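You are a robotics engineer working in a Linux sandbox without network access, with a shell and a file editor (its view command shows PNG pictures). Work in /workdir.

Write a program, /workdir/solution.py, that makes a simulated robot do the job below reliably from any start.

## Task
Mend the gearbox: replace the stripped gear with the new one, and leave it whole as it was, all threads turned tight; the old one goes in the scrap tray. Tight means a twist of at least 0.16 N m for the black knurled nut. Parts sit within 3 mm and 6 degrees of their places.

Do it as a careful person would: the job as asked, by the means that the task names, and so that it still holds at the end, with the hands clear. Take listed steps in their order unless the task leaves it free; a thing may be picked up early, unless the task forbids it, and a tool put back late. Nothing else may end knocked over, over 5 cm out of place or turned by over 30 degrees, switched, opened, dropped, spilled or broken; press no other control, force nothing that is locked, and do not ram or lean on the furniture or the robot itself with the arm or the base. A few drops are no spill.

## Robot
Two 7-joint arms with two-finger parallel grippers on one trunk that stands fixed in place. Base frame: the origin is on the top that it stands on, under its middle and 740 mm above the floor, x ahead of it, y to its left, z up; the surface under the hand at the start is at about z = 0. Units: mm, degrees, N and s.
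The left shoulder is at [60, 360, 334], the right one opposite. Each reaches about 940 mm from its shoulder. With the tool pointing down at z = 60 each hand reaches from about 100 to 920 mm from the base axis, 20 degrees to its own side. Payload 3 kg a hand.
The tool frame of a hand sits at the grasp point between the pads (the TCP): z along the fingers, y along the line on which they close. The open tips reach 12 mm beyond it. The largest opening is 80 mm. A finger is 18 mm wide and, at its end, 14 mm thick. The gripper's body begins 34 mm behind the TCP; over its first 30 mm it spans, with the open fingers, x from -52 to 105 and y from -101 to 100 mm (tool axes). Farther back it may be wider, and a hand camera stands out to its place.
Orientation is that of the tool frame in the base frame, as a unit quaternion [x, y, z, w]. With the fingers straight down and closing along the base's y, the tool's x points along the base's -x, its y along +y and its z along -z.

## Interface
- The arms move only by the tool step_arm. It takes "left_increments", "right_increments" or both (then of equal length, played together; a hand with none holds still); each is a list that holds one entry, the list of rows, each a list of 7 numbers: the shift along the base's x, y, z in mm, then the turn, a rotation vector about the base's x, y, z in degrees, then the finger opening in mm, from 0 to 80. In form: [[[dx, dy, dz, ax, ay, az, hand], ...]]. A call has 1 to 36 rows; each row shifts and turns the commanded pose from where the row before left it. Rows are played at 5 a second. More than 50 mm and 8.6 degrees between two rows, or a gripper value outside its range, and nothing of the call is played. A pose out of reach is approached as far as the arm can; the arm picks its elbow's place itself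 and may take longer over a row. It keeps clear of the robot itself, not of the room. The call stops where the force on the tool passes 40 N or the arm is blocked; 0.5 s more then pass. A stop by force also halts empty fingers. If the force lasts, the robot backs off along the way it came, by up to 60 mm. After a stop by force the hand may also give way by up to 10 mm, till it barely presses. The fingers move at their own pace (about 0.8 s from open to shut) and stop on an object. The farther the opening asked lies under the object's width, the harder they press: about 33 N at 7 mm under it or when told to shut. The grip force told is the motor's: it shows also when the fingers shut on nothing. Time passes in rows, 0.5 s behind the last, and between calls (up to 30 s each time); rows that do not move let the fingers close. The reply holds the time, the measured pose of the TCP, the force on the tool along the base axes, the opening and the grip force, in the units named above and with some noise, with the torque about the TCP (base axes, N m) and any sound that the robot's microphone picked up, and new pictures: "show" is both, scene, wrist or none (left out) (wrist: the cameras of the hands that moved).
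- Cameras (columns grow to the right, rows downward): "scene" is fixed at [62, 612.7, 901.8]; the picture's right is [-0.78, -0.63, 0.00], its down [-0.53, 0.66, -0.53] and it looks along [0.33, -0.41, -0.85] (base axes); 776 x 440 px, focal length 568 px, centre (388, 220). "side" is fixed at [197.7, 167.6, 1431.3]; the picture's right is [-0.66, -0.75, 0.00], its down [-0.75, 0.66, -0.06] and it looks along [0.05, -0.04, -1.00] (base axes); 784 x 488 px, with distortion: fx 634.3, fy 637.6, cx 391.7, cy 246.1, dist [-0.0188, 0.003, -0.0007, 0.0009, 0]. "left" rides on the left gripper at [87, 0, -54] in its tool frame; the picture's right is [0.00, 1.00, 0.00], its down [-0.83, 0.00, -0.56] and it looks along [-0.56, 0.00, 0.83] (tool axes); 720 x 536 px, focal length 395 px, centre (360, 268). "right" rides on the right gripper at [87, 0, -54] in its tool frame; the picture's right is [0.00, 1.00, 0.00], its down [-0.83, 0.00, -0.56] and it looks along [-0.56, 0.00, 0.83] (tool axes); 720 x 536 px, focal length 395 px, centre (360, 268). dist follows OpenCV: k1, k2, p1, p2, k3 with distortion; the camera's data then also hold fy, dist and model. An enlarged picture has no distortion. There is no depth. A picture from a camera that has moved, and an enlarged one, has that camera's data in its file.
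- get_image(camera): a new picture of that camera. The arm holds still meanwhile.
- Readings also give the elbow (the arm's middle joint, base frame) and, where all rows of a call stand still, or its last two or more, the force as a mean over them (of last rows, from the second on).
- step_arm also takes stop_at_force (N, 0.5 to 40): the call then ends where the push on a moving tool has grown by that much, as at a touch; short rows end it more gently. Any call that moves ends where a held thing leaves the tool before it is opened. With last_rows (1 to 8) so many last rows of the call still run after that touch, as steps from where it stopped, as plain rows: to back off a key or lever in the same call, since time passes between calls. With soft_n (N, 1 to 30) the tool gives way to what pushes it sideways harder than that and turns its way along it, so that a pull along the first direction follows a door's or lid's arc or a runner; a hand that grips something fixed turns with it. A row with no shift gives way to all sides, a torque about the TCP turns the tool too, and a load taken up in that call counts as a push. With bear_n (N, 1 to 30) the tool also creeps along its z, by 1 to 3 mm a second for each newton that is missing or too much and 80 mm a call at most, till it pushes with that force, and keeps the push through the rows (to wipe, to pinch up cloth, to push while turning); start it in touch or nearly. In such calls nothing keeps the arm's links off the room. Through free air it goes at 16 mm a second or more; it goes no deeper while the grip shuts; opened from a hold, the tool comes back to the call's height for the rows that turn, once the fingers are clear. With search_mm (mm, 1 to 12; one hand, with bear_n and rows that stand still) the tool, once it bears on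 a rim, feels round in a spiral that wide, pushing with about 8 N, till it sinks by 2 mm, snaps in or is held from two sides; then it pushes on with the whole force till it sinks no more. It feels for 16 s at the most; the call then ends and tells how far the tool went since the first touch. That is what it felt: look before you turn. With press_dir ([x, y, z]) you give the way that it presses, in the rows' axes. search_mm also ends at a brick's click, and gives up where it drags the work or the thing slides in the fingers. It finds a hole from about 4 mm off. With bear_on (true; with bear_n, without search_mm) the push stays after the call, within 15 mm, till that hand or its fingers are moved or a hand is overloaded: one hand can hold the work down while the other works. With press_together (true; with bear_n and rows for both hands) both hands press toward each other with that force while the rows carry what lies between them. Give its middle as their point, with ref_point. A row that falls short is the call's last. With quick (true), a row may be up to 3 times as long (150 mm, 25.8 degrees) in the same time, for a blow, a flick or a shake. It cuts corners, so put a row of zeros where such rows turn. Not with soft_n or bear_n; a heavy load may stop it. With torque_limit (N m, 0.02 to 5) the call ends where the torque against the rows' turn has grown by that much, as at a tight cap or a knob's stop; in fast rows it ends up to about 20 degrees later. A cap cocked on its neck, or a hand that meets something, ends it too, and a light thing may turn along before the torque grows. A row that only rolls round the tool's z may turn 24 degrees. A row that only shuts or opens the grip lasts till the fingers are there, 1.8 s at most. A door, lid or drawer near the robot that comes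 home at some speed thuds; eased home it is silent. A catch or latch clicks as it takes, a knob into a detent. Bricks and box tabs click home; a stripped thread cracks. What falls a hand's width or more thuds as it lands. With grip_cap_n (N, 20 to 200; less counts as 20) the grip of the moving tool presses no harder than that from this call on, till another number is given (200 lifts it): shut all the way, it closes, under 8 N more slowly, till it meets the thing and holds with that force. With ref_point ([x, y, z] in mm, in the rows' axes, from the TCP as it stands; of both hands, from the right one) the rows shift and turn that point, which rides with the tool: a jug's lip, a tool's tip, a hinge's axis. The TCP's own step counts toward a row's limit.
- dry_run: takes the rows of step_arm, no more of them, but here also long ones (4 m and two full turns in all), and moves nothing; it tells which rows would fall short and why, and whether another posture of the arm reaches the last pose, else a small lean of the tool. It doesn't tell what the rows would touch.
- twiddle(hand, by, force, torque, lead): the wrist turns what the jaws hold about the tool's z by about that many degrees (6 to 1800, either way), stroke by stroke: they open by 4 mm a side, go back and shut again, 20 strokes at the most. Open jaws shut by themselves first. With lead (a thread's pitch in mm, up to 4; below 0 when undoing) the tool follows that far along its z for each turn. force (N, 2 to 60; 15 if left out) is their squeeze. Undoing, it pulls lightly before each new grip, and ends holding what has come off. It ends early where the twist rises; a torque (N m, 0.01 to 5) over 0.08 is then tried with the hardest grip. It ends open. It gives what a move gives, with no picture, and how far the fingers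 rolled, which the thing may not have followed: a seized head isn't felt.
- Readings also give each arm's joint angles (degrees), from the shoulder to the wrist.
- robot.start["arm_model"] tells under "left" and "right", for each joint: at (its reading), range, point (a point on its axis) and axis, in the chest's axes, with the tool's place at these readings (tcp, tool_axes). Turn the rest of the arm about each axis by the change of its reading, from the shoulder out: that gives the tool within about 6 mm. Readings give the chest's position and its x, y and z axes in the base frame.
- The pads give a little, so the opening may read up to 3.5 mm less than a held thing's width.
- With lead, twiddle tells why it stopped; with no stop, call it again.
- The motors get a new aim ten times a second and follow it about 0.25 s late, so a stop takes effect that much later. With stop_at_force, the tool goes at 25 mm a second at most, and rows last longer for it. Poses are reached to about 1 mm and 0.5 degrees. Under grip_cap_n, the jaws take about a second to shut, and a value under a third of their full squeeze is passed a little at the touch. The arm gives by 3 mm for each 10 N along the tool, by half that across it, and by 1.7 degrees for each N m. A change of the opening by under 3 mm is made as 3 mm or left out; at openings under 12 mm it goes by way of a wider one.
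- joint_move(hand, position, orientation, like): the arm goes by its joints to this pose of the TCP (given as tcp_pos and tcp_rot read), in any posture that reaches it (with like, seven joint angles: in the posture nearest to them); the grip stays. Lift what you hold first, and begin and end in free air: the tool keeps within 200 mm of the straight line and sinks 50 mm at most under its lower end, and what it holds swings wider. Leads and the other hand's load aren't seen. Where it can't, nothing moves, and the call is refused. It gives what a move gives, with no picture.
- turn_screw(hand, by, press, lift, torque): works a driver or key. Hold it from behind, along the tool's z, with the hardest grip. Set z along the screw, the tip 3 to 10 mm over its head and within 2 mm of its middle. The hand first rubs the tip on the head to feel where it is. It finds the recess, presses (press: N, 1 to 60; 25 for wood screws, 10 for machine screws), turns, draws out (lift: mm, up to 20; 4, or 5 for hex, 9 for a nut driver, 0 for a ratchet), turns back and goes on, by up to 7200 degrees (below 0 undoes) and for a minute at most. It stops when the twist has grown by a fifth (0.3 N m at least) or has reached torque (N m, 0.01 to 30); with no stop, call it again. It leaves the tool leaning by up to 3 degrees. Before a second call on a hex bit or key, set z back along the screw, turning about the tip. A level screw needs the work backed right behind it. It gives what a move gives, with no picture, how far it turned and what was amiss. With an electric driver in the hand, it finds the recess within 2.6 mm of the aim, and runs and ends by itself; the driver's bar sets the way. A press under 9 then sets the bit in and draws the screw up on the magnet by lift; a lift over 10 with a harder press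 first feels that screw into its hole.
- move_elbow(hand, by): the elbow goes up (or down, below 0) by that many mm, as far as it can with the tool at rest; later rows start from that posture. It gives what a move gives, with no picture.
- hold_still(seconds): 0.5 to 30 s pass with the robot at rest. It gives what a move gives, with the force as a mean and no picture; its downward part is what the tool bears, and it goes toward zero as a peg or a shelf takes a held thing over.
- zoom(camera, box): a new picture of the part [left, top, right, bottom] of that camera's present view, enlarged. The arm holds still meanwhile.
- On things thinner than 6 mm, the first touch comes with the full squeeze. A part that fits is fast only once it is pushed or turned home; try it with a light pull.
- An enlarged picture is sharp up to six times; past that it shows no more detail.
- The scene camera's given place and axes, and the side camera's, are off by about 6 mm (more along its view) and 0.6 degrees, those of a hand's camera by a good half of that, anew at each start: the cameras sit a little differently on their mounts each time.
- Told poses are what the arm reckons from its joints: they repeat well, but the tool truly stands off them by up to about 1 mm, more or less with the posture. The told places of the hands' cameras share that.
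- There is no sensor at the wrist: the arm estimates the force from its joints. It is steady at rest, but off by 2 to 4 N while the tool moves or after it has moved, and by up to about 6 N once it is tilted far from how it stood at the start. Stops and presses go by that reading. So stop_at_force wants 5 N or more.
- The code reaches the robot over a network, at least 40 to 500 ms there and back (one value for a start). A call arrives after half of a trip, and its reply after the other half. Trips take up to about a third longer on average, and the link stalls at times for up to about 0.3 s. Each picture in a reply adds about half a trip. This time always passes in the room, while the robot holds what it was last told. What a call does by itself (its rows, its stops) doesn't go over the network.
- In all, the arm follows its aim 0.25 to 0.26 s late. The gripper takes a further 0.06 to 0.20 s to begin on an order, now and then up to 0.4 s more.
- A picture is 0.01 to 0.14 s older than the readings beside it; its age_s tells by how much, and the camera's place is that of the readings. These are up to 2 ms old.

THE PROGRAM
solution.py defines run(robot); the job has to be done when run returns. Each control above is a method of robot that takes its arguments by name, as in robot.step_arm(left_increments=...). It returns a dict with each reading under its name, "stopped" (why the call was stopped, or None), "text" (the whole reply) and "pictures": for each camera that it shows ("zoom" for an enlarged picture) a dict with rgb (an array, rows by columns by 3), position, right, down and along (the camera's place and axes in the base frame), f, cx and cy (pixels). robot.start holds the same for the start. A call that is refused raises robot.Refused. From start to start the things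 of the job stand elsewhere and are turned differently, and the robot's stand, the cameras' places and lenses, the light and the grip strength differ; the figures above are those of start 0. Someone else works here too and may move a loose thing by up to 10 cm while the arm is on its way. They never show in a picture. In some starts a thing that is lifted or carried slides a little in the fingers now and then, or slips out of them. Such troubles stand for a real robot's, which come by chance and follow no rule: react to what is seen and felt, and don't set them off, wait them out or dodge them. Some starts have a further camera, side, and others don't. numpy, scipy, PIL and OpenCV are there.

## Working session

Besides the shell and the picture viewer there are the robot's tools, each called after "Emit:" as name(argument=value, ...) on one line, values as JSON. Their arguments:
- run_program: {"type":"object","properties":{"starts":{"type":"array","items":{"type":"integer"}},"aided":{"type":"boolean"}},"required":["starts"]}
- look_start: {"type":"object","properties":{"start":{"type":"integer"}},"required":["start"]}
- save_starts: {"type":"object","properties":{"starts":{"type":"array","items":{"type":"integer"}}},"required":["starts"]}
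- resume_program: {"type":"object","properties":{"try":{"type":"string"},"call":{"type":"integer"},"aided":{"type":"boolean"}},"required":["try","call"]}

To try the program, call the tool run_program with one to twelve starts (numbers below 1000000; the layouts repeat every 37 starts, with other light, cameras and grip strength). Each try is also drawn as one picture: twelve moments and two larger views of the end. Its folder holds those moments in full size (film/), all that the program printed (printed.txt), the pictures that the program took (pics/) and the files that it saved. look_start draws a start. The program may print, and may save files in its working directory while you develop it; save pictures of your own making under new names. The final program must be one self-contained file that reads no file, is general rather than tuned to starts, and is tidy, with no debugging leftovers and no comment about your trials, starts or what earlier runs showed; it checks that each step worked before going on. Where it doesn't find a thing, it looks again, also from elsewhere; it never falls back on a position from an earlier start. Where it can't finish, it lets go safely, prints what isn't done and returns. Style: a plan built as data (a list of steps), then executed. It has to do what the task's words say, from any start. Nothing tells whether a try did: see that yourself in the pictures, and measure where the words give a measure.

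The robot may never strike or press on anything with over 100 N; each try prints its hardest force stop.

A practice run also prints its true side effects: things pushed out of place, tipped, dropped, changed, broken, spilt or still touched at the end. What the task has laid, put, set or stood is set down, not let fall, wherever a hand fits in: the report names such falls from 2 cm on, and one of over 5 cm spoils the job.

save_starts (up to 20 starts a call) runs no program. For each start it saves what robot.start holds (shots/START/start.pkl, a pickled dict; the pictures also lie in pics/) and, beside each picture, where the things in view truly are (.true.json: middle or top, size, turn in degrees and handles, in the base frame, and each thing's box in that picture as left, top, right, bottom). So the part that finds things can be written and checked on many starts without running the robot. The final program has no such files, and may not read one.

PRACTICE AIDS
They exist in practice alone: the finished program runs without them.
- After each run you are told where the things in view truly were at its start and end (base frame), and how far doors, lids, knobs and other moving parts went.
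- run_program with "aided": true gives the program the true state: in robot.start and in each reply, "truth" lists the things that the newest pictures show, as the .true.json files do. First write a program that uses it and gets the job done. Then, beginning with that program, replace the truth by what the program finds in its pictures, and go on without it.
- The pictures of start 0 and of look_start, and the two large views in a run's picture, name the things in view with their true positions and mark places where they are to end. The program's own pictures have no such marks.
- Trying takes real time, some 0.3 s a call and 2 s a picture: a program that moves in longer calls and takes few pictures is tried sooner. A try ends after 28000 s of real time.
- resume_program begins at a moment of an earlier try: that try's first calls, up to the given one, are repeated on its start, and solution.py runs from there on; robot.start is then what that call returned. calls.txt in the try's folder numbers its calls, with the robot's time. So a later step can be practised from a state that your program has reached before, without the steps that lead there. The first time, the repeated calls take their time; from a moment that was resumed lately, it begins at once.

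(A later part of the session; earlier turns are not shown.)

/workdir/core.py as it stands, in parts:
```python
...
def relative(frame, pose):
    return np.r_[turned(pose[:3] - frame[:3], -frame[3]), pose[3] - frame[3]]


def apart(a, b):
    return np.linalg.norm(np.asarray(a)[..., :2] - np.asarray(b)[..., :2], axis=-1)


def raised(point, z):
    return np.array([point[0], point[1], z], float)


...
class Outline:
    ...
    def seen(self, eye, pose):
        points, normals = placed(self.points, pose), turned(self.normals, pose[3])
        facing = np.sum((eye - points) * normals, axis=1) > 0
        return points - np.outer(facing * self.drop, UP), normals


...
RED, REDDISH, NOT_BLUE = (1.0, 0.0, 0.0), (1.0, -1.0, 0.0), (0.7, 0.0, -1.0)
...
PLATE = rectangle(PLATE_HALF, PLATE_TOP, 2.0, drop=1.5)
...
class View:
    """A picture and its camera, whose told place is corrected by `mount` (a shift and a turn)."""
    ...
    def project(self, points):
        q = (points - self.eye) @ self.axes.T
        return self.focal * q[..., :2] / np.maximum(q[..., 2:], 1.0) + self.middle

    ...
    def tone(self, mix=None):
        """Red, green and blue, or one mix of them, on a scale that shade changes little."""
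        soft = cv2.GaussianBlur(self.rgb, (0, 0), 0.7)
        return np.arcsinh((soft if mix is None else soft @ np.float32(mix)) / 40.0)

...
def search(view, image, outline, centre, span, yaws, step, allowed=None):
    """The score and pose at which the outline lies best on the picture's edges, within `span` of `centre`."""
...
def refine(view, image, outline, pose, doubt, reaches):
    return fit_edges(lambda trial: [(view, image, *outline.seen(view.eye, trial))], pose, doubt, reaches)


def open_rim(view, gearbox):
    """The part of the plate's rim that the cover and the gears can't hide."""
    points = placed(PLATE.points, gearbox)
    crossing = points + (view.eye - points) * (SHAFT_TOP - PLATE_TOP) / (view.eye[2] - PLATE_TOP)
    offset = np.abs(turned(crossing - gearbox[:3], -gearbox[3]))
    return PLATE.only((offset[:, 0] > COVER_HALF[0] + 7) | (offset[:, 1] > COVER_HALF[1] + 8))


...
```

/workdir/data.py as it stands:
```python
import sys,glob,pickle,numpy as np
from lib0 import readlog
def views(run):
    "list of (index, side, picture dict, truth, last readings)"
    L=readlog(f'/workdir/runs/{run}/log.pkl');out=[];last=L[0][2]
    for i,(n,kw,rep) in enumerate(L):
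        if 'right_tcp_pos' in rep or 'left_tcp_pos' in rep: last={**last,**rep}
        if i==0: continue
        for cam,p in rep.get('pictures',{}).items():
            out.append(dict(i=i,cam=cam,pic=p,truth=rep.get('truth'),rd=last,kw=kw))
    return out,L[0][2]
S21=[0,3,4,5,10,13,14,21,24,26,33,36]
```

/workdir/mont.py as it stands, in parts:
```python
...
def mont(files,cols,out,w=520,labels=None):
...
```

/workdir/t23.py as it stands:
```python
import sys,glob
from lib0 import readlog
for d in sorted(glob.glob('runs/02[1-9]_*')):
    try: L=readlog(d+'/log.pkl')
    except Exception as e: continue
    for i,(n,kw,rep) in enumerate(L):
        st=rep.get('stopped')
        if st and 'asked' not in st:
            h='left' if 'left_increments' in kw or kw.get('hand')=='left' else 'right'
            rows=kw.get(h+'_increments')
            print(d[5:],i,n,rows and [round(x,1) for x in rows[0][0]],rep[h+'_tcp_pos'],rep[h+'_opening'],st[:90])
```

```bash
cd /workdir; cat t16.py; cat > t36.py <<'EOF'
import glob,re,numpy as np,pickle
from core import *
np.set_printoptions(precision=0,suppress=True,linewidth=200)
def load(f):
    F=open(f,'rb');out=[]
    while 1:
        try: x=pickle.load(F)
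        except EOFError: return out
        if isinstance(x,tuple) and len(x)==3: x[2].pop('pictures',None);out.append(x)
import sys
for f in sorted(sum((glob.glob('runs/%s*/log.pkl'%a) for a in sys.argv[1:]),[])):
    L=load(f);grips=0;tg=0
    for i,(n,kw,rep) in enumerate(L):
        if 'grip_cap_n' in kw and n=='step_arm':
            h='left' if 'left_increments' in kw else 'right'
            if kw[h+'_increments'][0][0][6]==0: tg=rep['t'];pg=np.array(rep[h+'_tcp_pos']);w=rep[h+'_opening']
        if 'left the tool' in (rep.get('stopped') or ''):
            h='left' if 'left_increments' in kw else 'right';p=np.array(rep[h+'_tcp_pos'])
            T0=L[i-1][2].get('truth') or [];T=next((x[2]['truth'] for x in L[i:] if x[2].get('truth')),[])
            g=[t for t in T if t['name']=='gearbox frame']
            q=relative(np.r_[g[0]['centre'],g[0]['yaw']],np.r_[p,0])[:2] if g else ''
            c=min((t for t in T if 'centre' in t and ('gear' in t['name'] or 'nut' in t['name']) and 'gearbox' not in t['name']),key=lambda t:apart(t['centre'],p),default=None)
            print(f[5:17],i,'dt%.0f'%(rep['t']-tg),'w%.0f'%w,'from z%.0f'%pg[2],'d%.0f'%apart(p,pg),'z%.0f'%p[2],'rel',q,c and (c['name'][:12],round(apart(c['centre'],p)),c['centre'][2],c.get('tilt')))
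EOF
python3 t36.py 024 025 026 027 031
```

```text
import sys
from data import *
L=readlog(f'runs/{sys.argv[1]}/log.pkl');name=sys.argv[2];last=None
for i,(n,kw,rep) in enumerate(L):
    for t in rep.get('truth') or []:
        if t['name']==name:
            c=np.round(t['centre'],1)
            if last is None or np.abs(c-last).max()>1.5: print(i,n,c,t['yaw'],t['tilt'])
            last=cTraceback (most recent call last):
  File "/workdir/t36.py", line 23, in <module>
    print(f[5:17],i,'dt%.0f'%(rep['t']-tg),'w%.0f'%w,'from z%.0f'%pg[2],'d%.0f'%apart(p,pg),'z%.0f'%p[2],'rel',q,c and (c['name'][:12],round(apart(c['centre'],p)),c['centre'][2],c.get('tilt')))
                                                   ^
NameError: name 'w' is not defined. Did you mean: 'kw'?
```

```bash
cd /workdir; sed -i 's/L=load(f);grips=0;tg=0/L=load(f);tg=w=0;pg=np.zeros(3)/' t36.py; python3 t36.py 024 025 026 027 031
```

```text
024_start29/ 421 dt998 w0 from z0 d397 z175 rel [-176.  -50.] ('black knurle', 1, 20.0, 0)
026_start40/ 163 dt2 w45 from z128 d0 z147 rel [1. 0.] ('clear gear c', 0, 120.0, 0)
026_start42/ 106 dt14 w26 from z147 d292 z40 rel [-124.  207.] ('black knurle', 1, 20.0, 0)
026_start45/ 358 dt2 w45 from z25 d0 z122 rel [-233.  -13.] ('clear gear c', 2, 16.0, 0)
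026_start48/ 319 dt2 w46 from z26 d0 z115 rel [-169.  114.] ('clear gear c', 1, 16.0, 0)
026_start48/ 349 dt9 w46 from z25 d203 z159 rel [0. 0.] ('clear gear c', 0, 120.0, 0)
027_start55/ 341 dt2 w46 from z26 d1 z186 rel [  -9. -129.] ('green gear', 1, 21.0, 0)
027_start58/ 199 dt8 w47 from z108 d139 z184 rel [ 69. 129.] ('green gear', 6, 21.0, 0)
027_start59/ 106 dt17 w26 from z146 d271 z97 rel [-165.  108.] ('black knurle', 1, 20.0, 0)
027_start59/ 503 dt3 w26 from z28 d0 z185 rel [-162.  107.] ('black knurle', 1, 20.0, 0)
027_start74/ 210 dt16 w15 from z130 d228 z54 rel [-181.  -34.] ('yellow outpu', 0, 27.0, 0)
027_start88/ 23 dt4 w16 from z35 d98 z185 rel [-245. -101.] ('new gear', 6, 21.0, 0)
027_start88/ 244 dt19 w47 from z98 d206 z40 rel [154. 119.] ('stripped gea', 0, 25.0, 0)
031_start100 95 dt10 w26 from z147 d78 z185 rel [161.  -2.] ('black knurle', 6, 20.0, 0)
031_start104 275 dt14 w16 from z36 d170 z48 rel [ -56. -146.] ('new gear', 0, 21.0, 0)
031_start104 314 dt4 w46 from z25 d47 z185 rel [ -29. -106.] ('new gear', 39, 21.0, 0)
031_start105 398 dt9 w15 from z43 d174 z83 rel [167.  52.] ('yellow outpu', 1, 27.0, 0)
031_start105 468 dt2 w45 from z25 d0 z121 rel [-154.  110.] ('clear gear c', 2, 16.0, 0)
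031_start108 149 dt10 w26 from z147 d100 z115 rel [-182.  -14.] ('black knurle', 1, 20.0, 0)
031_start108 313 dt4 w47 from z25 d60 z185 rel [  7. -86.] ('green gear', 28, 21.0, 0)
031_start108 421 dt2 w46 from z25 d1 z155 rel [ 134. -118.] ('clear gear c', 6, 16.0, 0)
031_start110 241 dt4 w47 from z98 d0 z128 rel [-16.   0.] ('stripped gea', 1, 94.0, 0)
031_start111 288 dt24 w16 from z32 d277 z185 rel [-132.  -46.] ('new gear', 7, 27.0, 15)
```

```bash
cd /workdir; awk '$1>=277 && $1<=288' runs/031_start103/trace.txt | cut -c1-160; awk '$1>=275 && $1<=286' runs/031_start108/trace.txt | cut -c1-160 | grep -v " join"; cat data.py; cat mont.py
```

```text
 277  668.4    . r step [ 0.   0.  28.9  0. ] p [329.0, 45.0, 214.4] F [0.5, 0.6, 0.8] Mz -0.24 op 54.6   
 278  671.4    . r join  p [340.0, -350.2, 700.4] F [0.5, 2.2, 1.9] Mz -0.14 op 54.6 [  2 -32   0  93   0 120   2]  
 278  671.4    measure_camera left
 279  674.9     . l join  p [324.6, 31.4, 270.3] F [-2.5, 0.9, 1.8] Mz -0.2 op 80.0 [ 42   1   9 124   0  85   0]  
 280  674.9     sight_gearbox [324.3  31.9   0.  251.2] 18 3 [-12.  -8.  -4.   0.   4.   8.  12.] -> None
 280  674.9     sight_gearbox [324.3  31.9   0.  251.2] 130 45 [-8.  0.  8.] -> None
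 281  678.9     . l join  p [324.3, 32.0, 249.9] F [-1.0, 0.0, 1.4] Mz 0.16 op 80.0 [ 46  -2  13 133 -20  74 -33]  
 282  678.9     sight_gearbox [324.3  31.9   0.  251.2] 18 3 [-12.  -8.  -4.   0.   4.   8.  12.] -> [323.9  30.2  -2.7 250.7]
 283  682.2     . l join  p [324.3, 30.3, 250.1] F [-2.8, 0.7, 1.2] Mz -0.07 op 80.0 [ 36  -2   7 132  21  74  32]  
 284  682.2     sight_gearbox [323.9  30.2  -0.  250.7] 18 3 [-12.  -8.  -4.   0.   4.   8.  12.] -> None
 284  682.2     sight_gearbox [323.9  30.2  -0.  250.7] 130 45 [-8.  0.  8.] -> [326.3  30.4  -2.7 250.6]
 285  686.4     . l join  p [365.5, 61.8, 229.7] F [-3.7, -0.8, 1.9] Mz -0.21 op 80.0 [ 52  12  -7 118  -2  90  -5]  
 286  686.4     sight_gearbox [326.3  30.4  -0.  250.6] 18 3 [-12.  -8.  -4.   0.   4.   8.  12.] -> [324.7  31.1  -3.7 250.7]
 287  688.7     . l join  p [286.1, -0.4, 230.2] F [-3.8, -0.7, 1.0] Mz -0.21 op 80.0 [ 48  11   8 119   2  90   5]  
 288  688.7     sight_gearbox [324.7  31.1  -0.  250.7] 18 3 [-12.  -8.  -4.   0.   4.   8.  12.] -> None
 288  688.7     sight_gearbox [324.7  31.1  -0.  250.7] 130 45 [-8.  0.  8.] -> None
 288  688.7     TROUBLE in measure_camera : too few views of the gearbox
 288  688.7  recover 
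 288  688.7  fit green gear
 288  688.7   take_upright green gear right
 288  688.7    take green gear
 288  688.7     find green gear
 288  688.7      choose_grasp green gear
 288  688.7      choose_grasp  -> <right y-15 p0 h13/0>
 275  565.1    . r step [ 0.   0.  30.5  0. ] p [375.2, 107.3, 215.4] F [0.8, -0.3, -0.9] Mz -0.07 op 54.7   
 276  567.7    measure_camera left
 278  570.5     sight_gearbox [373.9  93.7   0.  263.8] 18 3 [-12.  -8.  -4.   0.   4.   8.  12.] -> None
 278  570.5     sight_gearbox [373.9  93.7   0.  263.8] 130 45 [-8.  0.  8.] -> None
 280  573.8     sight_gearbox [373.9  93.7   0.  263.8] 18 3 [-12.  -8.  -4.   0.   4.   8.  12.] -> [373.8  91.4  -1.1 264. ]
 282  576.4     sight_gearbox [373.8  91.4  -0.  264. ] 18 3 [-12.  -8.  -4.   0.   4.   8.  12.] -> None
 282  576.4     sight_gearbox [373.8  91.4  -0.  264. ] 130 45 [-8.  0.  8.] -> None
 284  579.8     sight_gearbox [373.8  91.4  -0.  264. ] 18 3 [-12.  -8.  -4.   0.   4.   8.  12.] -> [375.2  93.4  -1.4 264. ]
 286  581.3     sight_gearbox [375.2  93.4  -0.  264. ] 18 3 [-12.  -8.  -4.   0.   4.   8.  12.] -> [374.5  93.2  -1.6 264.2]
 286  581.3     TROUBLE in measure_camera : too few views of the gearbox
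 286  581.3  recover 
 286  581.3  fit green gear
 286  581.3   take_upright green gear right
 286  581.3    take green gear
 286  581.3     find green gear
 286  581.3      choose_grasp green gear
 286  581.3      choose_grasp  -> <right y121 p0 h13/0>
import sys,glob,pickle,numpy as np
from lib0 import readlog
def views(run):
    "list of (index, side, picture dict, truth, last readings)"
    L=readlog(f'/workdir/runs/{run}/log.pkl');out=[];last=L[0][2]
    for i,(n,kw,rep) in enumerate(L):
        if 'right_tcp_pos' in rep or 'left_tcp_pos' in rep: last={**last,**rep}
        if i==0: continue
        for cam,p in rep.get('pictures',{}).items():
            out.append(dict(i=i,cam=cam,pic=p,truth=rep.get('truth'),rd=last,kw=kw))
    return out,L[0][2]
S21=[0,3,4,5,10,13,14,21,24,26,33,36]
import sys,cv2,numpy as np
def mont(files,cols,out,w=520,labels=None):
    ims=[]
    for i,f in enumerate(files):
        im=cv2.imread(f) if isinstance(f,str) else f
        h=int(im.shape[0]*w/im.shape[1])
        im=cv2.resize(im,(w,h),interpolation=cv2.INTER_AREA if w<im.shape[1] else cv2.INTER_CUBIC)
        lab=labels[i] if labels else (f[-28:] if isinstance(f,str) else str(i))
        cv2.putText(im,lab,(4,16),0,0.5,(0,0,0),3);cv2.putText(im,lab,(4,16),0,0.5,(0,255,255),1)
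        ims.append(im)
    H=max(i.shape[0] for i in ims)
    ims=[cv2.copyMakeBorder(i,0,H-i.shape[0],0,0,cv2.BORDER_CONSTANT) for i in ims]
    while len(ims)%cols: ims.append(np.zeros_like(ims[0]))
    cv2.imwrite(out,np.vstack([np.hstack(ims[i:i+cols]) for i in range(0,len(ims),cols)]))
if __name__=='__main__':
    mont(sys.argv[4:],int(sys.argv[2]),sys.argv[1],int(sys.argv[3]))
```

```bash
cd /workdir; cat > t37.py <<'EOF'
from data import *
from core import *
from mont import mont
ims=[];lab=[]
for run,idx in ('031_start103',(280,282,284,288)),('031_start108',(278,280,282,284)),('031_start111',(6,12,14,22)):
    V,_=views(run)
    for v in V:
        if v['i'] in idx:
            w=View(v['pic'],np.zeros(6));g=[t for t in v['truth'] if t['name']=='gearbox frame'][0];P=np.r_[g['centre'][:2],0,g['yaw']]
            image=w.tone(RED);sc,pose=max((search(w,image,PLATE,raised(P,z),18,P[3]+np.arange(-3,3.1),1.5) for z in np.arange(-12,13,4.)),key=lambda r:r[0])
            rim=open_rim(w,pose);pose,m=refine(w,image,rim,pose,[3,3,3,2],[5,3,2]);ends=np.abs(rim.normals[:,0])>.5
            im=cv2.cvtColor(np.uint8(w.rgb),cv2.COLOR_RGB2BGR)
            for p,k in zip(w.project(rim.seen(w.eye,pose)[0]),m): cv2.circle(im,tuple(int(x) for x in p),1,(0,255,0) if k else (0,0,255),-1)
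            ims.append(im);lab.append('%s %d sc%.2f e%d/%d s%d'%(run[-3:],v['i'],sc,(m&ends).sum(),ends.sum(),(m&~ends).sum()))
mont(ims,4,'v/m.png',480,lab)
EOF
python3 t37.py
```

```text
(no output)
```

View /workdir/v/m.png

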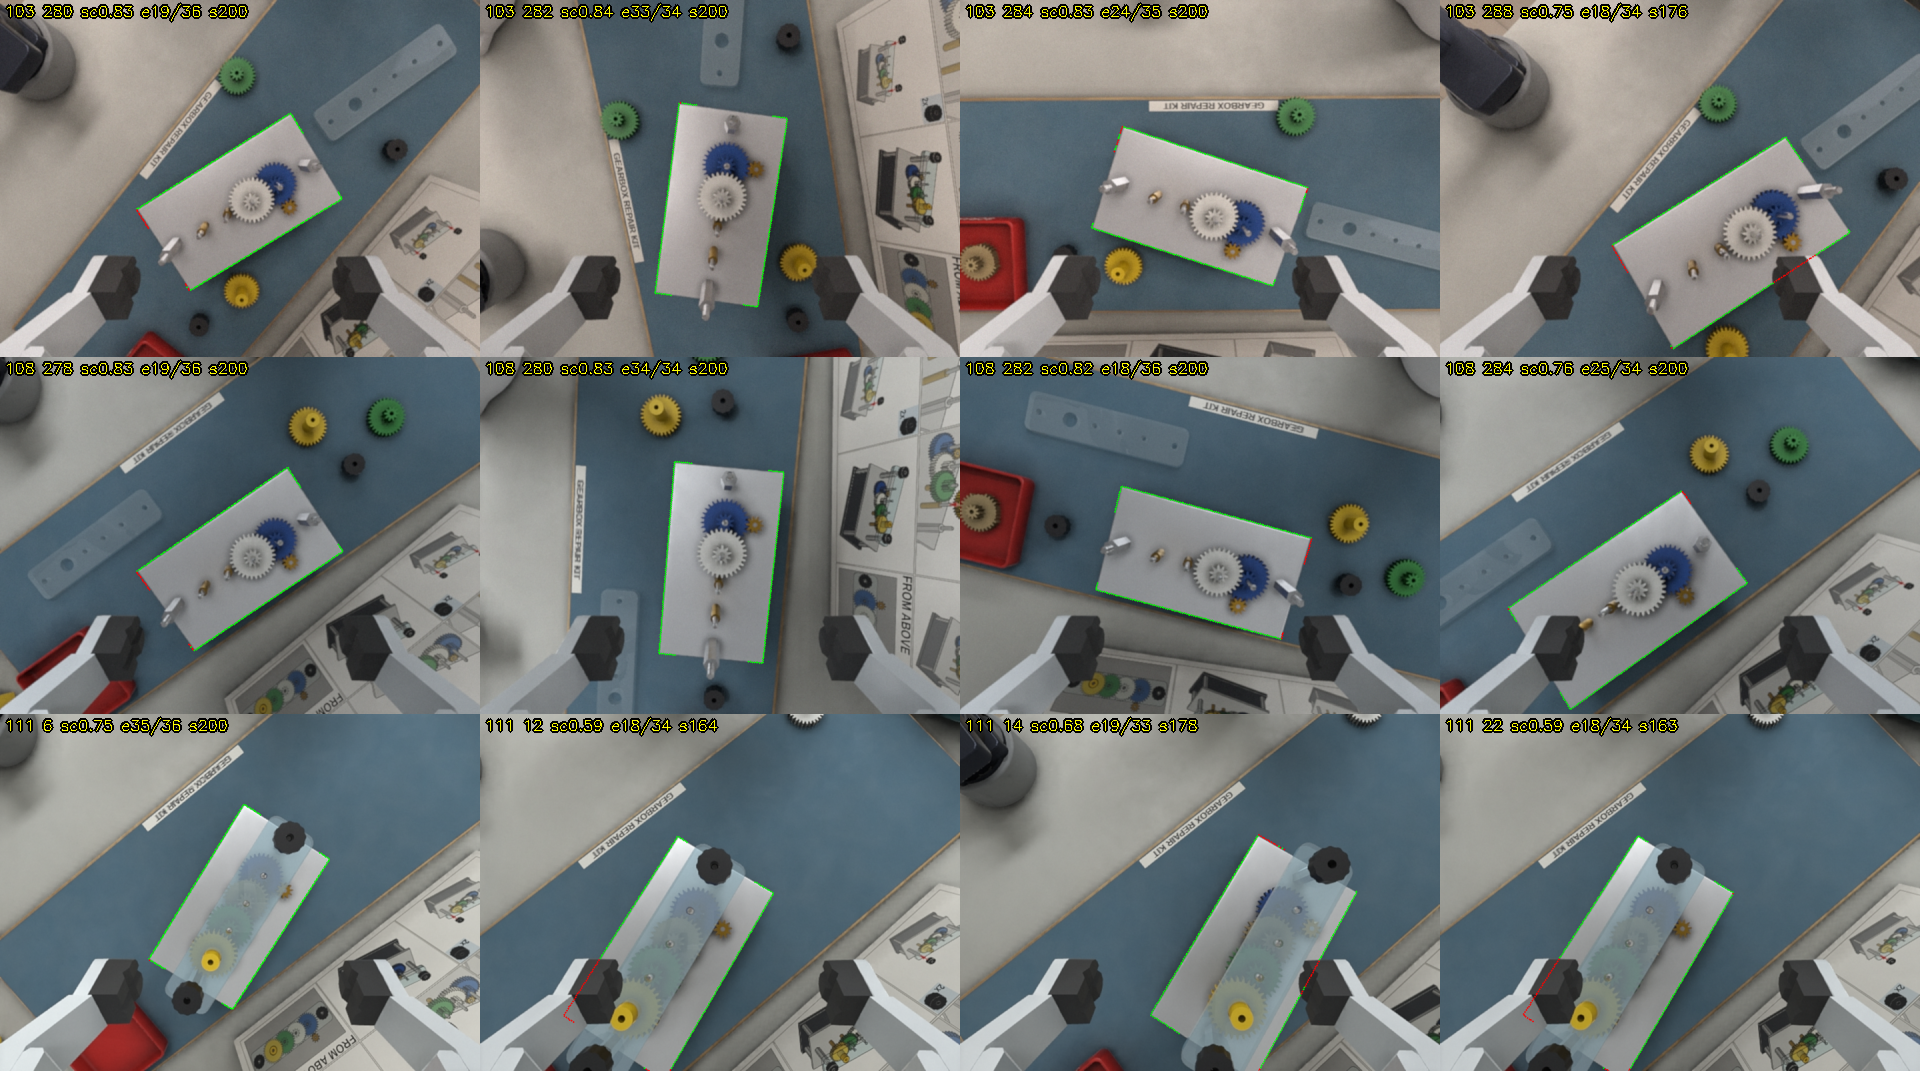

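```bash
cd /workdir; awk '$1>=413 && $1<=456' runs/031_start101/trace.txt | cut -c1-150 | grep -v "choose_grasp cover\|sight_gear"; python3 t16.py 031_start101 "clear gear cover" | tail -12
```

```text
 413  850.7   . l step [  0.    0.  159.8   0. ] p [376.6, 312.4, 184.8] F [0.6, 1.0, -1.3] Mz -0.14 op 45.2   
 413  850.7  set_down [301.2 -80.4  12. ] -13.49
 414  854.8   . l step [   2.1 -411.4    0.2  -59.9] p [379.3, -99.2, 184.3] F [-0.6, 1.1, -1.2] Mz -0.06 op 45.2   
 415  861.7   . l step [  -0.6    0.2 -150.1    0. ] 11.0 p [379.5, -99.6, 36.0] F [1.2, 0.7, -0.3] Mz 0.02 op 45.2   
 416  865.2   . l step [ -0.8   0.6 -16.8   0. ] 7.0 p [379.6, -99.2, 25.3] F [-1.2, 2.3, 1.4] Mz 0.0 op 45.2  ose now lies on the row's line, as far 
 417  866.2   . l step [0.  0.  1.2 0. ] p [380.1, -99.1, 26.0] F [-0.2, 1.2, -1.5] Mz -0.02 op 45.2   
 417  866.2   release 
 418  867.3    . l step [0. 0. 0. 0.] p [380.1, -99.1, 26.0] F [0.3, 1.5, -1.2] Mz -0.07 op 53.3   
 419  869.3   . l step [  0.   0. 159.   0.] p [379.2, -98.7, 185.1] F [0.6, 0.1, -1.4] Mz -0.02 op 53.3   
 419  869.3  fit cover
 419  869.3   take_upright cover right
 419  869.3    take cover
 419  869.3     find cover
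 419  869.3      choose_grasp  -> <right y-13 p0 h12.8/-80>
 420  870.5      . l step [ 0.   0.  29.9  0. ] p [379.4, -99.1, 215.5] F [0.0, 0.8, -1.3] Mz 0.06 op 53.3   
 421  873.5      . l join  p [380.1, 600.4, 450.2] F [0.7, 0.8, -0.7] Mz 0.01 op 53.3 [-36 -29  -1 130   0  79 -36]  
 422  876.2      . r join  p [273.2, -74.3, 215.0] F [1.1, -1.3, 1.1] Mz 0.08 op 23.1 [ 33 -24  22 161  13  42  56]  
 423  877.3      . r step [  0.    0.1 -50.   -0.1] p [273.0, -73.9, 164.8] F [2.2, -0.7, -0.2] Mz 0.01 op 80.1   
 424  877.3      glimpse cover [302.5 -80.9  12. ] 14 -> (0.65, [300.5 -78.9  12.  166. ])
 424  877.3      sight cover [300.5 -78.9  12.  166. ] -> (0.64, [300.8 -79.9  12.  166.7])
 424  877.3      choose_grasp  -> <right y-13 p0 h12.8/-80>
 424  877.3     find  -> <right y-13 p0 h12.8/-80>
 424  877.3     close_on cover [300.8 -79.9  12.  166.7] <right y-13 p0 h12.8/-80>
 425  879.5      . r step [105.6 -24.5   0.   -0.6] p [378.6, -98.3, 164.7] F [0.6, -1.0, 1.3] Mz -0.03 op 61.9   
 426  885.3      . r step [   0.1   -0.  -124.7    0. ] 11.0 p [379.0, -98.2, 39.9] F [1.7, -1.1, 0.9] Mz 0.09 op 61.9   
 427  887.4      . r step [ -0.3  -0.1 -15.1   0.2] 8.0 p [379.5, -98.3, 30.7] F [1.7, 0.2, 0.3] Mz -0.06 op 61.9  ose now lies on the row's line, as 
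 427  887.4      TROUBLE in close_on : the fingers didn't get round the cover
 427  887.4  recover 
 428  889.3   . r step [  0.    0.  154.3   0. ] p [378.5, -98.2, 185.1] F [1.9, -1.8, -0.7] Mz -0.1 op 61.9   
 428  889.3  fit cover
 428  889.3   take_upright cover right
 428  889.3    take cover
 428  889.3     find cover
 428  889.3      choose_grasp  -> <left y-13 p-15 h12.8/80>
 429  890.5      . r step [ 0.   0.  29.9  0. ] p [378.5, -98.5, 215.2] F [1.1, -1.8, -0.2] Mz -0.15 op 61.9   
 430  893.1      . r join  p [339.7, -350.4, 699.9] F [1.0, -1.8, -0.1] Mz -0.12 op 61.9 [  2 -33   0  93   0 120   2]  
 431  896.4      . l join  p [256.4, -69.6, 214.7] F [-0.1, 0.8, 0.1] Mz 0.04 op 53.3 [ 51  -6  16 147 -21  31  71]  
 432  897.5      . l step [  0.7   0.  -49.7  -0.1] p [257.6, -69.7, 165.1] F [-0.1, 0.4, -0.3] Mz 0.01 op 80.1   
 433  897.5      glimpse cover [300.8 -79.9  12. ] 14 -> (0.62, [302.8 -79.9  12.  166. ])
 433  897.5      sight cover [302.8 -79.9  12.  166. ] -> (0.62, [303.  -79.9  12.  166.9])
 433  897.5      choose_grasp  -> <left y-13 p0 h12.8/-80>
 433  897.5      choose_grasp  -> <left y-13 p0 h12.8/-80>
 434  899.7      . l step [ 0.  0. 50.  0.] p [258.0, -69.0, 215.2] F [-0.6, 1.6, -1.4] Mz -0.02 op 80.1   
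 435  900.9      . l join  p [273.9, -73.2, 214.8] F [-0.6, 0.8, -0.2] Mz -0.07 op 80.1 [ 50  -1  14 139   0  42  50]  
 436  902.1      . l step [ -0.1   0.1 -49.8  -0. ] p [273.8, -72.9, 165.3] F [-0.2, 1.0, 0.1] Mz -0.07 op 80.1   
 437  902.1      glimpse cover [303.  -79.9  12. ] 14 -> (0.65, [301.  -79.9  12.  168. ])
 437  902.1      sight cover [301.  -79.9  12.  168. ] -> (0.66, [301.9 -80.1  12.  166.9])
 437  902.1      choose_grasp  -> <left y-13 p0 h12.8/-80>
 437  902.1     find  -> <left y-13 p0 h12.8/-80>
 437  902.1     close_on cover [301.9 -80.1  12.  166.9] <left y-13 p0 h12.8/-80>
 438  904.3      . l step [106.1 -25.3   0.   -0. ] p [379.7, -98.2, 165.1] F [0.3, 0.7, -0.7] Mz -0.11 op 61.9   
 439  910.2      . l step [   0.1   -0.1 -125.1    0. ] 11.0 p [379.6, -97.9, 40.8] F [0.5, 0.4, -1.1] Mz 0.06 op 61.9   
 440  912.5      . l step [  0.2  -0.4 -16.   -0. ] 8.0 p [379.8, -98.4, 30.7] F [0.1, 2.4, 1.8] Mz -0.06 op 61.9  ose now lies on the row's line, as 
 440  912.5      TROUBLE in close_on : the fingers didn't get round the cover
 440  912.5  recover 
 441  914.4   . l step [  0.    0.  154.3   0. ] p [379.9, -98.3, 184.5] F [0.6, 1.0, -0.8] Mz -0.02 op 61.9   
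 441  914.4  fit cover
 441  914.4   take_upright cover right
 441  914.4    take cover
 441  914.4     find cover
 441  914.4      choose_grasp  -> <left y-13 p-15 h12.8/80>
 442  915.8      . l step [ 0.   0.  30.5  0. ] p [379.5, -97.6, 214.9] F [0.5, 1.6, -0.4] Mz -0.16 op 80.1   
 443  917.2      . l join  p [257.7, -69.7, 215.0] F [-0.1, 1.7, -1.1] Mz -0.08 op 80.1 [ 51  -5  16 147 -21  31  71]  
 444  918.5      . l step [  0.4  -0.2 -50.    0.1] p [258.6, -70.2, 164.5] F [-0.8, 1.5, -0.7] Mz -0.06 op 80.1   
 445  918.5      glimpse cover [301.9 -80.1  12. ] 14 -> (0.61, [303.9 -80.1  12.  166. ])
 445  918.5      sight cover [303.9 -80.1  12.  166. ] -> (0.61, [303.2 -79.8  12.  166.9])
 445  918.5      choose_grasp  -> <right y-13 p28 h12.8/-55>
 445  918.5      choose_grasp  -> <right y-13 p28 h12.8/-55>
 446  920.6      . l step [ 0.   0.  50.3  0. ] p [258.8, -69.2, 215.0] F [-0.5, 0.0, 0.4] Mz -0.11 op 80.1   
 447  923.9      . l join  p [380.0, 600.4, 450.4] F [-0.5, 0.0, -1.1] Mz 0.03 op 80.1 [-36 -29  -1 130   0  79 -36]  
 448  926.2      . r join  p [301.6, -78.8, 214.6] F [1.8, -1.9, 1.8] Mz 0.1 op 61.9 [ 54 -10 -14 148  23  62  39]  
 449  927.3      . r step [ -0.3  -0.6 -49.6  -0.3] p [300.4, -79.8, 165.7] F [0.9, -2.2, -0.3] Mz 0.0 op 80.1   
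 450  927.3      glimpse cover [303.2 -79.8  12. ] 14 -> (0.69, [301.2 -79.8  12.  166. ])
 450  927.3      sight cover [301.2 -79.8  12.  166. ] -> (0.67, [301.2 -80.   12.  166.8])
 450  927.3      choose_grasp  -> <left y-13 p-15 h12.8/80>
 450  927.3      choose_grasp  -> <left y-13 p-15 h12.8/80>
 451  929.3      . r step [ 0.   0.  49.4  0. ] p [301.0, -79.8, 214.7] F [0.9, -1.5, -1.1] Mz -0.08 op 80.1   
 452  931.8      . r join  p [339.6, -350.1, 700.2] F [0.4, -0.6, 1.7] Mz -0.12 op 80.1 [  2 -32   0  93   0 120   2]  
 453  935.1      . l join  p [257.2, -69.6, 215.2] F [0.1, 0.5, 0.1] Mz -0.02 op 80.1 [ 52  -5  15 146 -21  32  72]  
 454  936.3      . l step [  0.1  -0.1 -50.2  -0. ] p [257.4, -69.7, 164.6] F [-1.2, 1.1, -0.1] Mz -0.07 op 80.1   
 455  936.3      glimpse cover [301.2 -80.   12. ] 14 -> (0.62, [303.2 -80.   12.  166. ])
 455  936.3      sight cover [303.2 -80.   12.  166. ] -> (0.61, [302.8 -79.8  12.  166.9])
 455  936.3      choose_grasp  -> <left y-13 p-15 h12.8/80>
 455  936.3     find  -> <left y-13 p-15 h12.8/80>
 455  936.3     close_on cover [302.8 -79.8  12.  166.9] <left y-13 p-15 h12.8/80>
 456  938.1      . l step [-32.2   8.1   0.   -0.1] p [226.2, -61.4, 165.0] F [0.5, 0.8, -0.4] Mz -0.07 op 61.9   
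461 step_arm [307. 255. 175.] 47.0 0
462 step_arm [306. 255.  26.] 46.0 0
463 step_arm [306. 255.  16.] 46.0 0
477 step_arm [306. 255. 176.] 47.0 0
478 step_arm [319.  11. 206.] -114.0 1
480 step_arm [337.  51. 206.] -114.0 1
481 step_arm [338.  51. 147.] -114.0 1
482 step_arm [338.  51. 144.] -114.0 1
483 step_arm [338.  51. 136.] -114.0 1
484 step_arm [338.  50. 140.] -114.0 1
486 step_arm [338.  51. 124.] -114.0 1
488 step_arm [338.  50. 120.] -114.0 0
```

```bash
cd /workdir; awk '$1>=438 && $1<=460' runs/031_start104/trace.txt | cut -c1-150 | grep -v "choose_grasp cover\|sight_gear"; python3 t16.py 031_start104 "clear gear cover" | tail -12;  python3 t23.py 031 2>&1 | tail -20 | cut -c1-250
```

```text
 438 1005.0    . l step [0. 0. 0. 0.] p [352.1, 224.0, 27.8] F [0.3, -0.3, 0.6] Mz -0.16 op 53.2   
 439 1007.2   . l step [  0.    0.  157.2   0. ] p [351.6, 224.3, 185.0] F [-0.7, -0.8, -0.1] Mz -0.07 op 53.2   
 439 1007.2  fit cover
 439 1007.2   take_upright cover right
 439 1007.2    take cover
 439 1007.2     find cover
 439 1007.2      choose_grasp  -> <right y71 p0 h12.8/0>
 440 1008.4      . l step [ 0.  0. 30.  0.] p [351.9, 223.9, 215.0] F [1.3, 0.2, -0.4] Mz -0.24 op 53.2   
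 441 1011.3      . l join  p [379.3, 600.6, 449.8] F [0.4, -1.2, 0.2] Mz -0.24 op 53.2 [-35 -29  -2 130   0  79 -36]  
 442 1014.1      . r join  p [342.2, 195.3, 214.8] F [-1.0, 0.3, -1.9] Mz 0.0 op 23.1 [ 66  20  -3 109   1  50  -8]  
 443 1015.5      . r step [ -0.1   0.1 -49.8  -0.1] p [341.2, 195.4, 164.7] F [-0.2, 1.5, -1.4] Mz 0.01 op 79.4   
 444 1015.5      glimpse cover [352.  223.7  12. ] 14 -> (0.68, [352.  223.7  12.  250. ])
 444 1015.5      sight cover [352.  223.7  12.  250. ] -> (0.64, [352.6 224.2  12.  250.7])
 444 1015.5      choose_grasp  -> <right y71 p0 h12.8/0>
 444 1015.5     find  -> <right y71 p0 h12.8/0>
 444 1015.5     close_on cover [352.6 224.2  12.  250.7] <right y71 p0 h12.8/0>
 445 1017.6      . r step [11.3 29.3  0.  -0.1] p [353.5, 224.7, 165.2] F [0.4, 1.2, -0.7] Mz -0.02 op 61.6   
 446 1023.8      . r step [  -0.9   -0.5 -125.2    0. ] 11.0 p [352.7, 225.1, 40.6] F [-2.2, 0.2, 0.9] Mz -0.13 op 61.6   
 447 1025.6      . r step [ -0.1  -0.9 -15.8   0.3] 8.0 p [352.3, 226.1, 39.2] F [-0.6, 1.1, -0.6] Mz -0.07 op 61.6  ose now lies on the row's line, a
 447 1025.6      TROUBLE in close_on : the fingers didn't get round the cover
 447 1025.6  recover 
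 448 1027.5   . r step [  0.    0.  145.8   0. ] p [353.2, 225.0, 185.2] F [0.8, 1.0, -0.9] Mz -0.04 op 61.6   
 448 1027.5  fit cover
 448 1027.5   take_upright cover right
 448 1027.5    take cover
 448 1027.5     find cover
 448 1027.5      choose_grasp  -> <right y71 p15 h12.8/30>
 449 1028.8      . r step [ 0.   0.  29.8  0. ] p [352.9, 224.6, 215.0] F [-0.3, 1.5, -1.0] Mz 0.01 op 79.4   
 450 1030.2      . r join  p [347.4, 209.0, 214.3] F [0.1, 2.3, -1.9] Mz -0.15 op 79.4 [65 31 -1 90 -1 74 -7]  
 451 1031.6      . r step [  0.2   1.  -49.3  -0.2] p [347.6, 211.0, 165.1] F [1.0, 0.9, -1.4] Mz -0.14 op 79.4   
 452 1031.6      glimpse cover [352.6 224.2  12. ] 14 -> (0.70, [352.6 224.2  12.  250. ])
 452 1031.6      sight cover [352.6 224.2  12.  250. ] -> (0.67, [352.7 224.3  12.  250.7])
 452 1031.6      choose_grasp  -> <right y71 p15 h12.8/30>
 452 1031.6     find  -> <right y71 p15 h12.8/30>
 452 1031.6     close_on cover [352.7 224.3  12.  250.7] <right y71 p15 h12.8/30>
 453 1033.5      . r step [ -4.6 -14.6   0.    0.4] p [343.2, 196.5, 165.7] F [0.4, 1.0, -2.3] Mz -0.17 op 61.6   
 454 1039.7      . r step [  -0.4   -0.5 -125.7    0. ] 11.0 p [342.8, 196.4, 40.5] F [0.2, 1.5, 0.4] Mz -0.03 op 61.6   
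 455 1042.1      . r step [  0.   -0.4 -13.8  -0.1] 8.0 p [342.9, 195.9, 26.9] F [-1.3, 2.8, -1.3] Mz -0.04 op 61.6   
 456 1044.0      . r step [0. 0. 0. 0.] p [343.0, 196.0, 27.1] F [-1.6, 3.7, -1.3] Mz -0.06 op 45.1   
 457 1046.2     . r step [  0.    0.  157.9   0. ] p [343.6, 195.8, 184.4] F [0.3, 0.5, -1.8] Mz -0.1 op 45.1   
 457 1046.2    free_spot right
 457 1046.2    free_spot  -> ([331.1 245.5  12. ], 61.50)
 457 1046.2    set_down [331.1 245.5  12. ] 61.50
 458 1047.8     . r step [-26.8  23.5   0.6  -9.4] p [315.9, 219.1, 184.7] F [0.3, 0.2, -2.4] Mz -0.03 op 45.1   
 459 1054.7     . r step [   0.9    0.2 -148.6    0. ] 11.0 p [316.2, 219.0, 34.9] F [0.8, 0.4, -0.5] Mz 0.15 op 45.1   
 460 1058.0     . r step [  0.6   0.3 -13.8   0. ] 7.0 p [316.4, 219.6, 27.0] F [-0.5, 0.2, -1.6] Mz 0.05 op 45.1  ose now lies on the row's line, as 
435 step_arm [352. 224.  24.] -109.0 0
436 step_arm [352. 224.  16.] -109.0 0
457 step_arm [353. 224. 174.] -109.0 0
458 step_arm [331. 246. 174.] -119.0 0
459 step_arm [331. 246.  24.] -118.0 0
460 step_arm [331. 246.  16.] -118.0 0
473 step_arm [331. 245. 176.] -118.0 0
474 step_arm [414.  -8. 206.] -86.0 0
476 step_arm [412.  37. 206.] -87.0 0
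477 step_arm [412.  36. 147.] -87.0 0
478 step_arm [411.  36. 143.] -87.0 0
479 step_arm [411.  36. 120.] -87.0 0
026_start51 4 joint_move None [406.2, -458.9, 559.8] 80.0 stopped (right hand): the force on the tool passed its limit at 40 N (the readings are fro
027_start55 341 step_arm [0.0, 0.0, 26.6, 0.0, 0.0, 0.0, 0.0] [233.2, 146.1, 185.5] 22.3 stopped in row 7 (right hand): the held thing left the tool; the commanded pose is now the
027_start56 410 step_arm [-0.0, -0.0, -0.0, 0.0, 0.0, -15.0, 0.0] [313.6, 5.9, 140.2] 25.8 stopped in row 2 (left hand): the force on the tool passed its limit at 40 N (the readings
027_start58 199 step_arm [16.1, -6.2, -0.1, 0.0, 0.0, 7.1, 0.0] [434.0, 41.1, 184.1] 27.0 stopped in row 9 (right hand): the held thing left the tool; the commanded pose is now the
027_start59 106 step_arm [-0.0, -0.0, -4.9, 0.0, 0.0, 0.0, 0.0] [436.2, 166.3, 97.0] 0.0 stopped in row 18 (right hand): the held thing left the tool; the commanded pose is now th
027_start59 503 step_arm [0.0, 0.0, 26.2, 0.0, 0.0, 0.0, 0.0] [434.5, 165.3, 185.0] 0.0 stopped in row 7 (right hand): the held thing left the tool; the commanded pose is now the
027_start63 413 step_arm [-0.0, -0.0, -0.0, 0.0, 0.0, -15.0, 0.0] [282.6, 23.4, 140.1] 26.3 stopped in row 2 (left hand): the force on the tool passed its limit at 40 N (the readings
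027_start74 210 step_arm [0.0, -0.0, -4.9, 0.0, 0.0, 0.0, 0.0] [281.9, 262.0, 54.1] 0.0 stopped in row 28 (right hand): the held thing left the tool; the commanded pose is now th
027_start88 23 step_arm [19.0, -15.6, -0.0, 0.0, 0.0, -1.0, 0.0] [314.8, 289.8, 185.0] 0.0 stopped in row 5 (left hand): the held thing left the tool; the commanded pose is now the 
027_start88 244 step_arm [-0.0, -0.0, -4.9, 0.0, 0.0, 0.0, 0.0] [391.9, -160.4, 40.4] 16.2 stopped in row 30 (right hand): the held thing left the tool; the commanded pose is now th
028_start3 53 step_arm [4.0, 0.0, 0.0, 0.0, 0.0, 0.0, 0.0] [238.5, -111.7, 42.4] 0.0 stopped in row 3 (left hand): the force on the tool passed its limit at 40 N (the readings
028_start3 171 step_arm [3.5, -2.0, 0.0, 0.0, 0.0, 0.0, 0.0] [235.6, -16.1, 40.2] 0.0 stopped in row 4 (right hand): the force on the tool passed its limit at 46 N (the reading
028_start3 182 step_arm [3.5, -2.0, 0.0, 0.0, 0.0, 0.0, 0.0] [237.1, -16.2, 40.2] 0.0 stopped in row 4 (right hand): the force on the tool passed its limit at 40 N (the reading
028_start3 316 step_arm [-2.0, 3.5, 0.0, 0.0, 0.0, 0.0, 0.0] [383.9, -58.5, 32.3] 0.0 stopped in row 3 (right hand): the force on the tool passed its limit at 40 N (the reading
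028_start3 329 step_arm [-2.0, 3.5, 0.0, 0.0, 0.0, 0.0, 0.0] [382.6, -54.9, 32.4] 0.0 stopped in row 3 (right hand): the force on the tool passed its limit at 40 N (the reading
028_start32 151 step_arm [-4.0, 0.0, 0.0, 0.0, 0.0, 0.0, 0.0] [326.4, -72.1, 41.5] 0.0 stopped in row 9 (right hand): the force on the tool passed its limit at 40 N (the reading
028_start32 162 step_arm [-3.5, 2.0, 0.0, 0.0, 0.0, 0.0, 0.0] [345.5, -68.5, 40.2] 0.0 stopped in row 4 (right hand): the force on the tool passed its limit at 40 N (the reading
028_start32 175 step_arm [-3.5, 2.0, 0.0, 0.0, 0.0, 0.0, 0.0] [330.1, -66.2, 42.0] 0.0 stopped in row 7 (right hand): the force on the tool passed its limit at 40 N (the reading
028_start32 289 step_arm [-0.0, -0.0, -1.0, 0.0, 0.0, 0.0, 0.0] [232.1, -11.3, 32.5] 0.0 stopped in row 10 (right hand): the force on the tool passed its limit at 40 N (the readin
028_start32 386 step_arm [0.0, 4.0, 0.0, 0.0, 0.0, 0.0, 0.0] [394.6, -58.2, 54.6] 0.0 stopped in row 3 (right hand): the force on the tool passed its limit at 40 N (the reading
```

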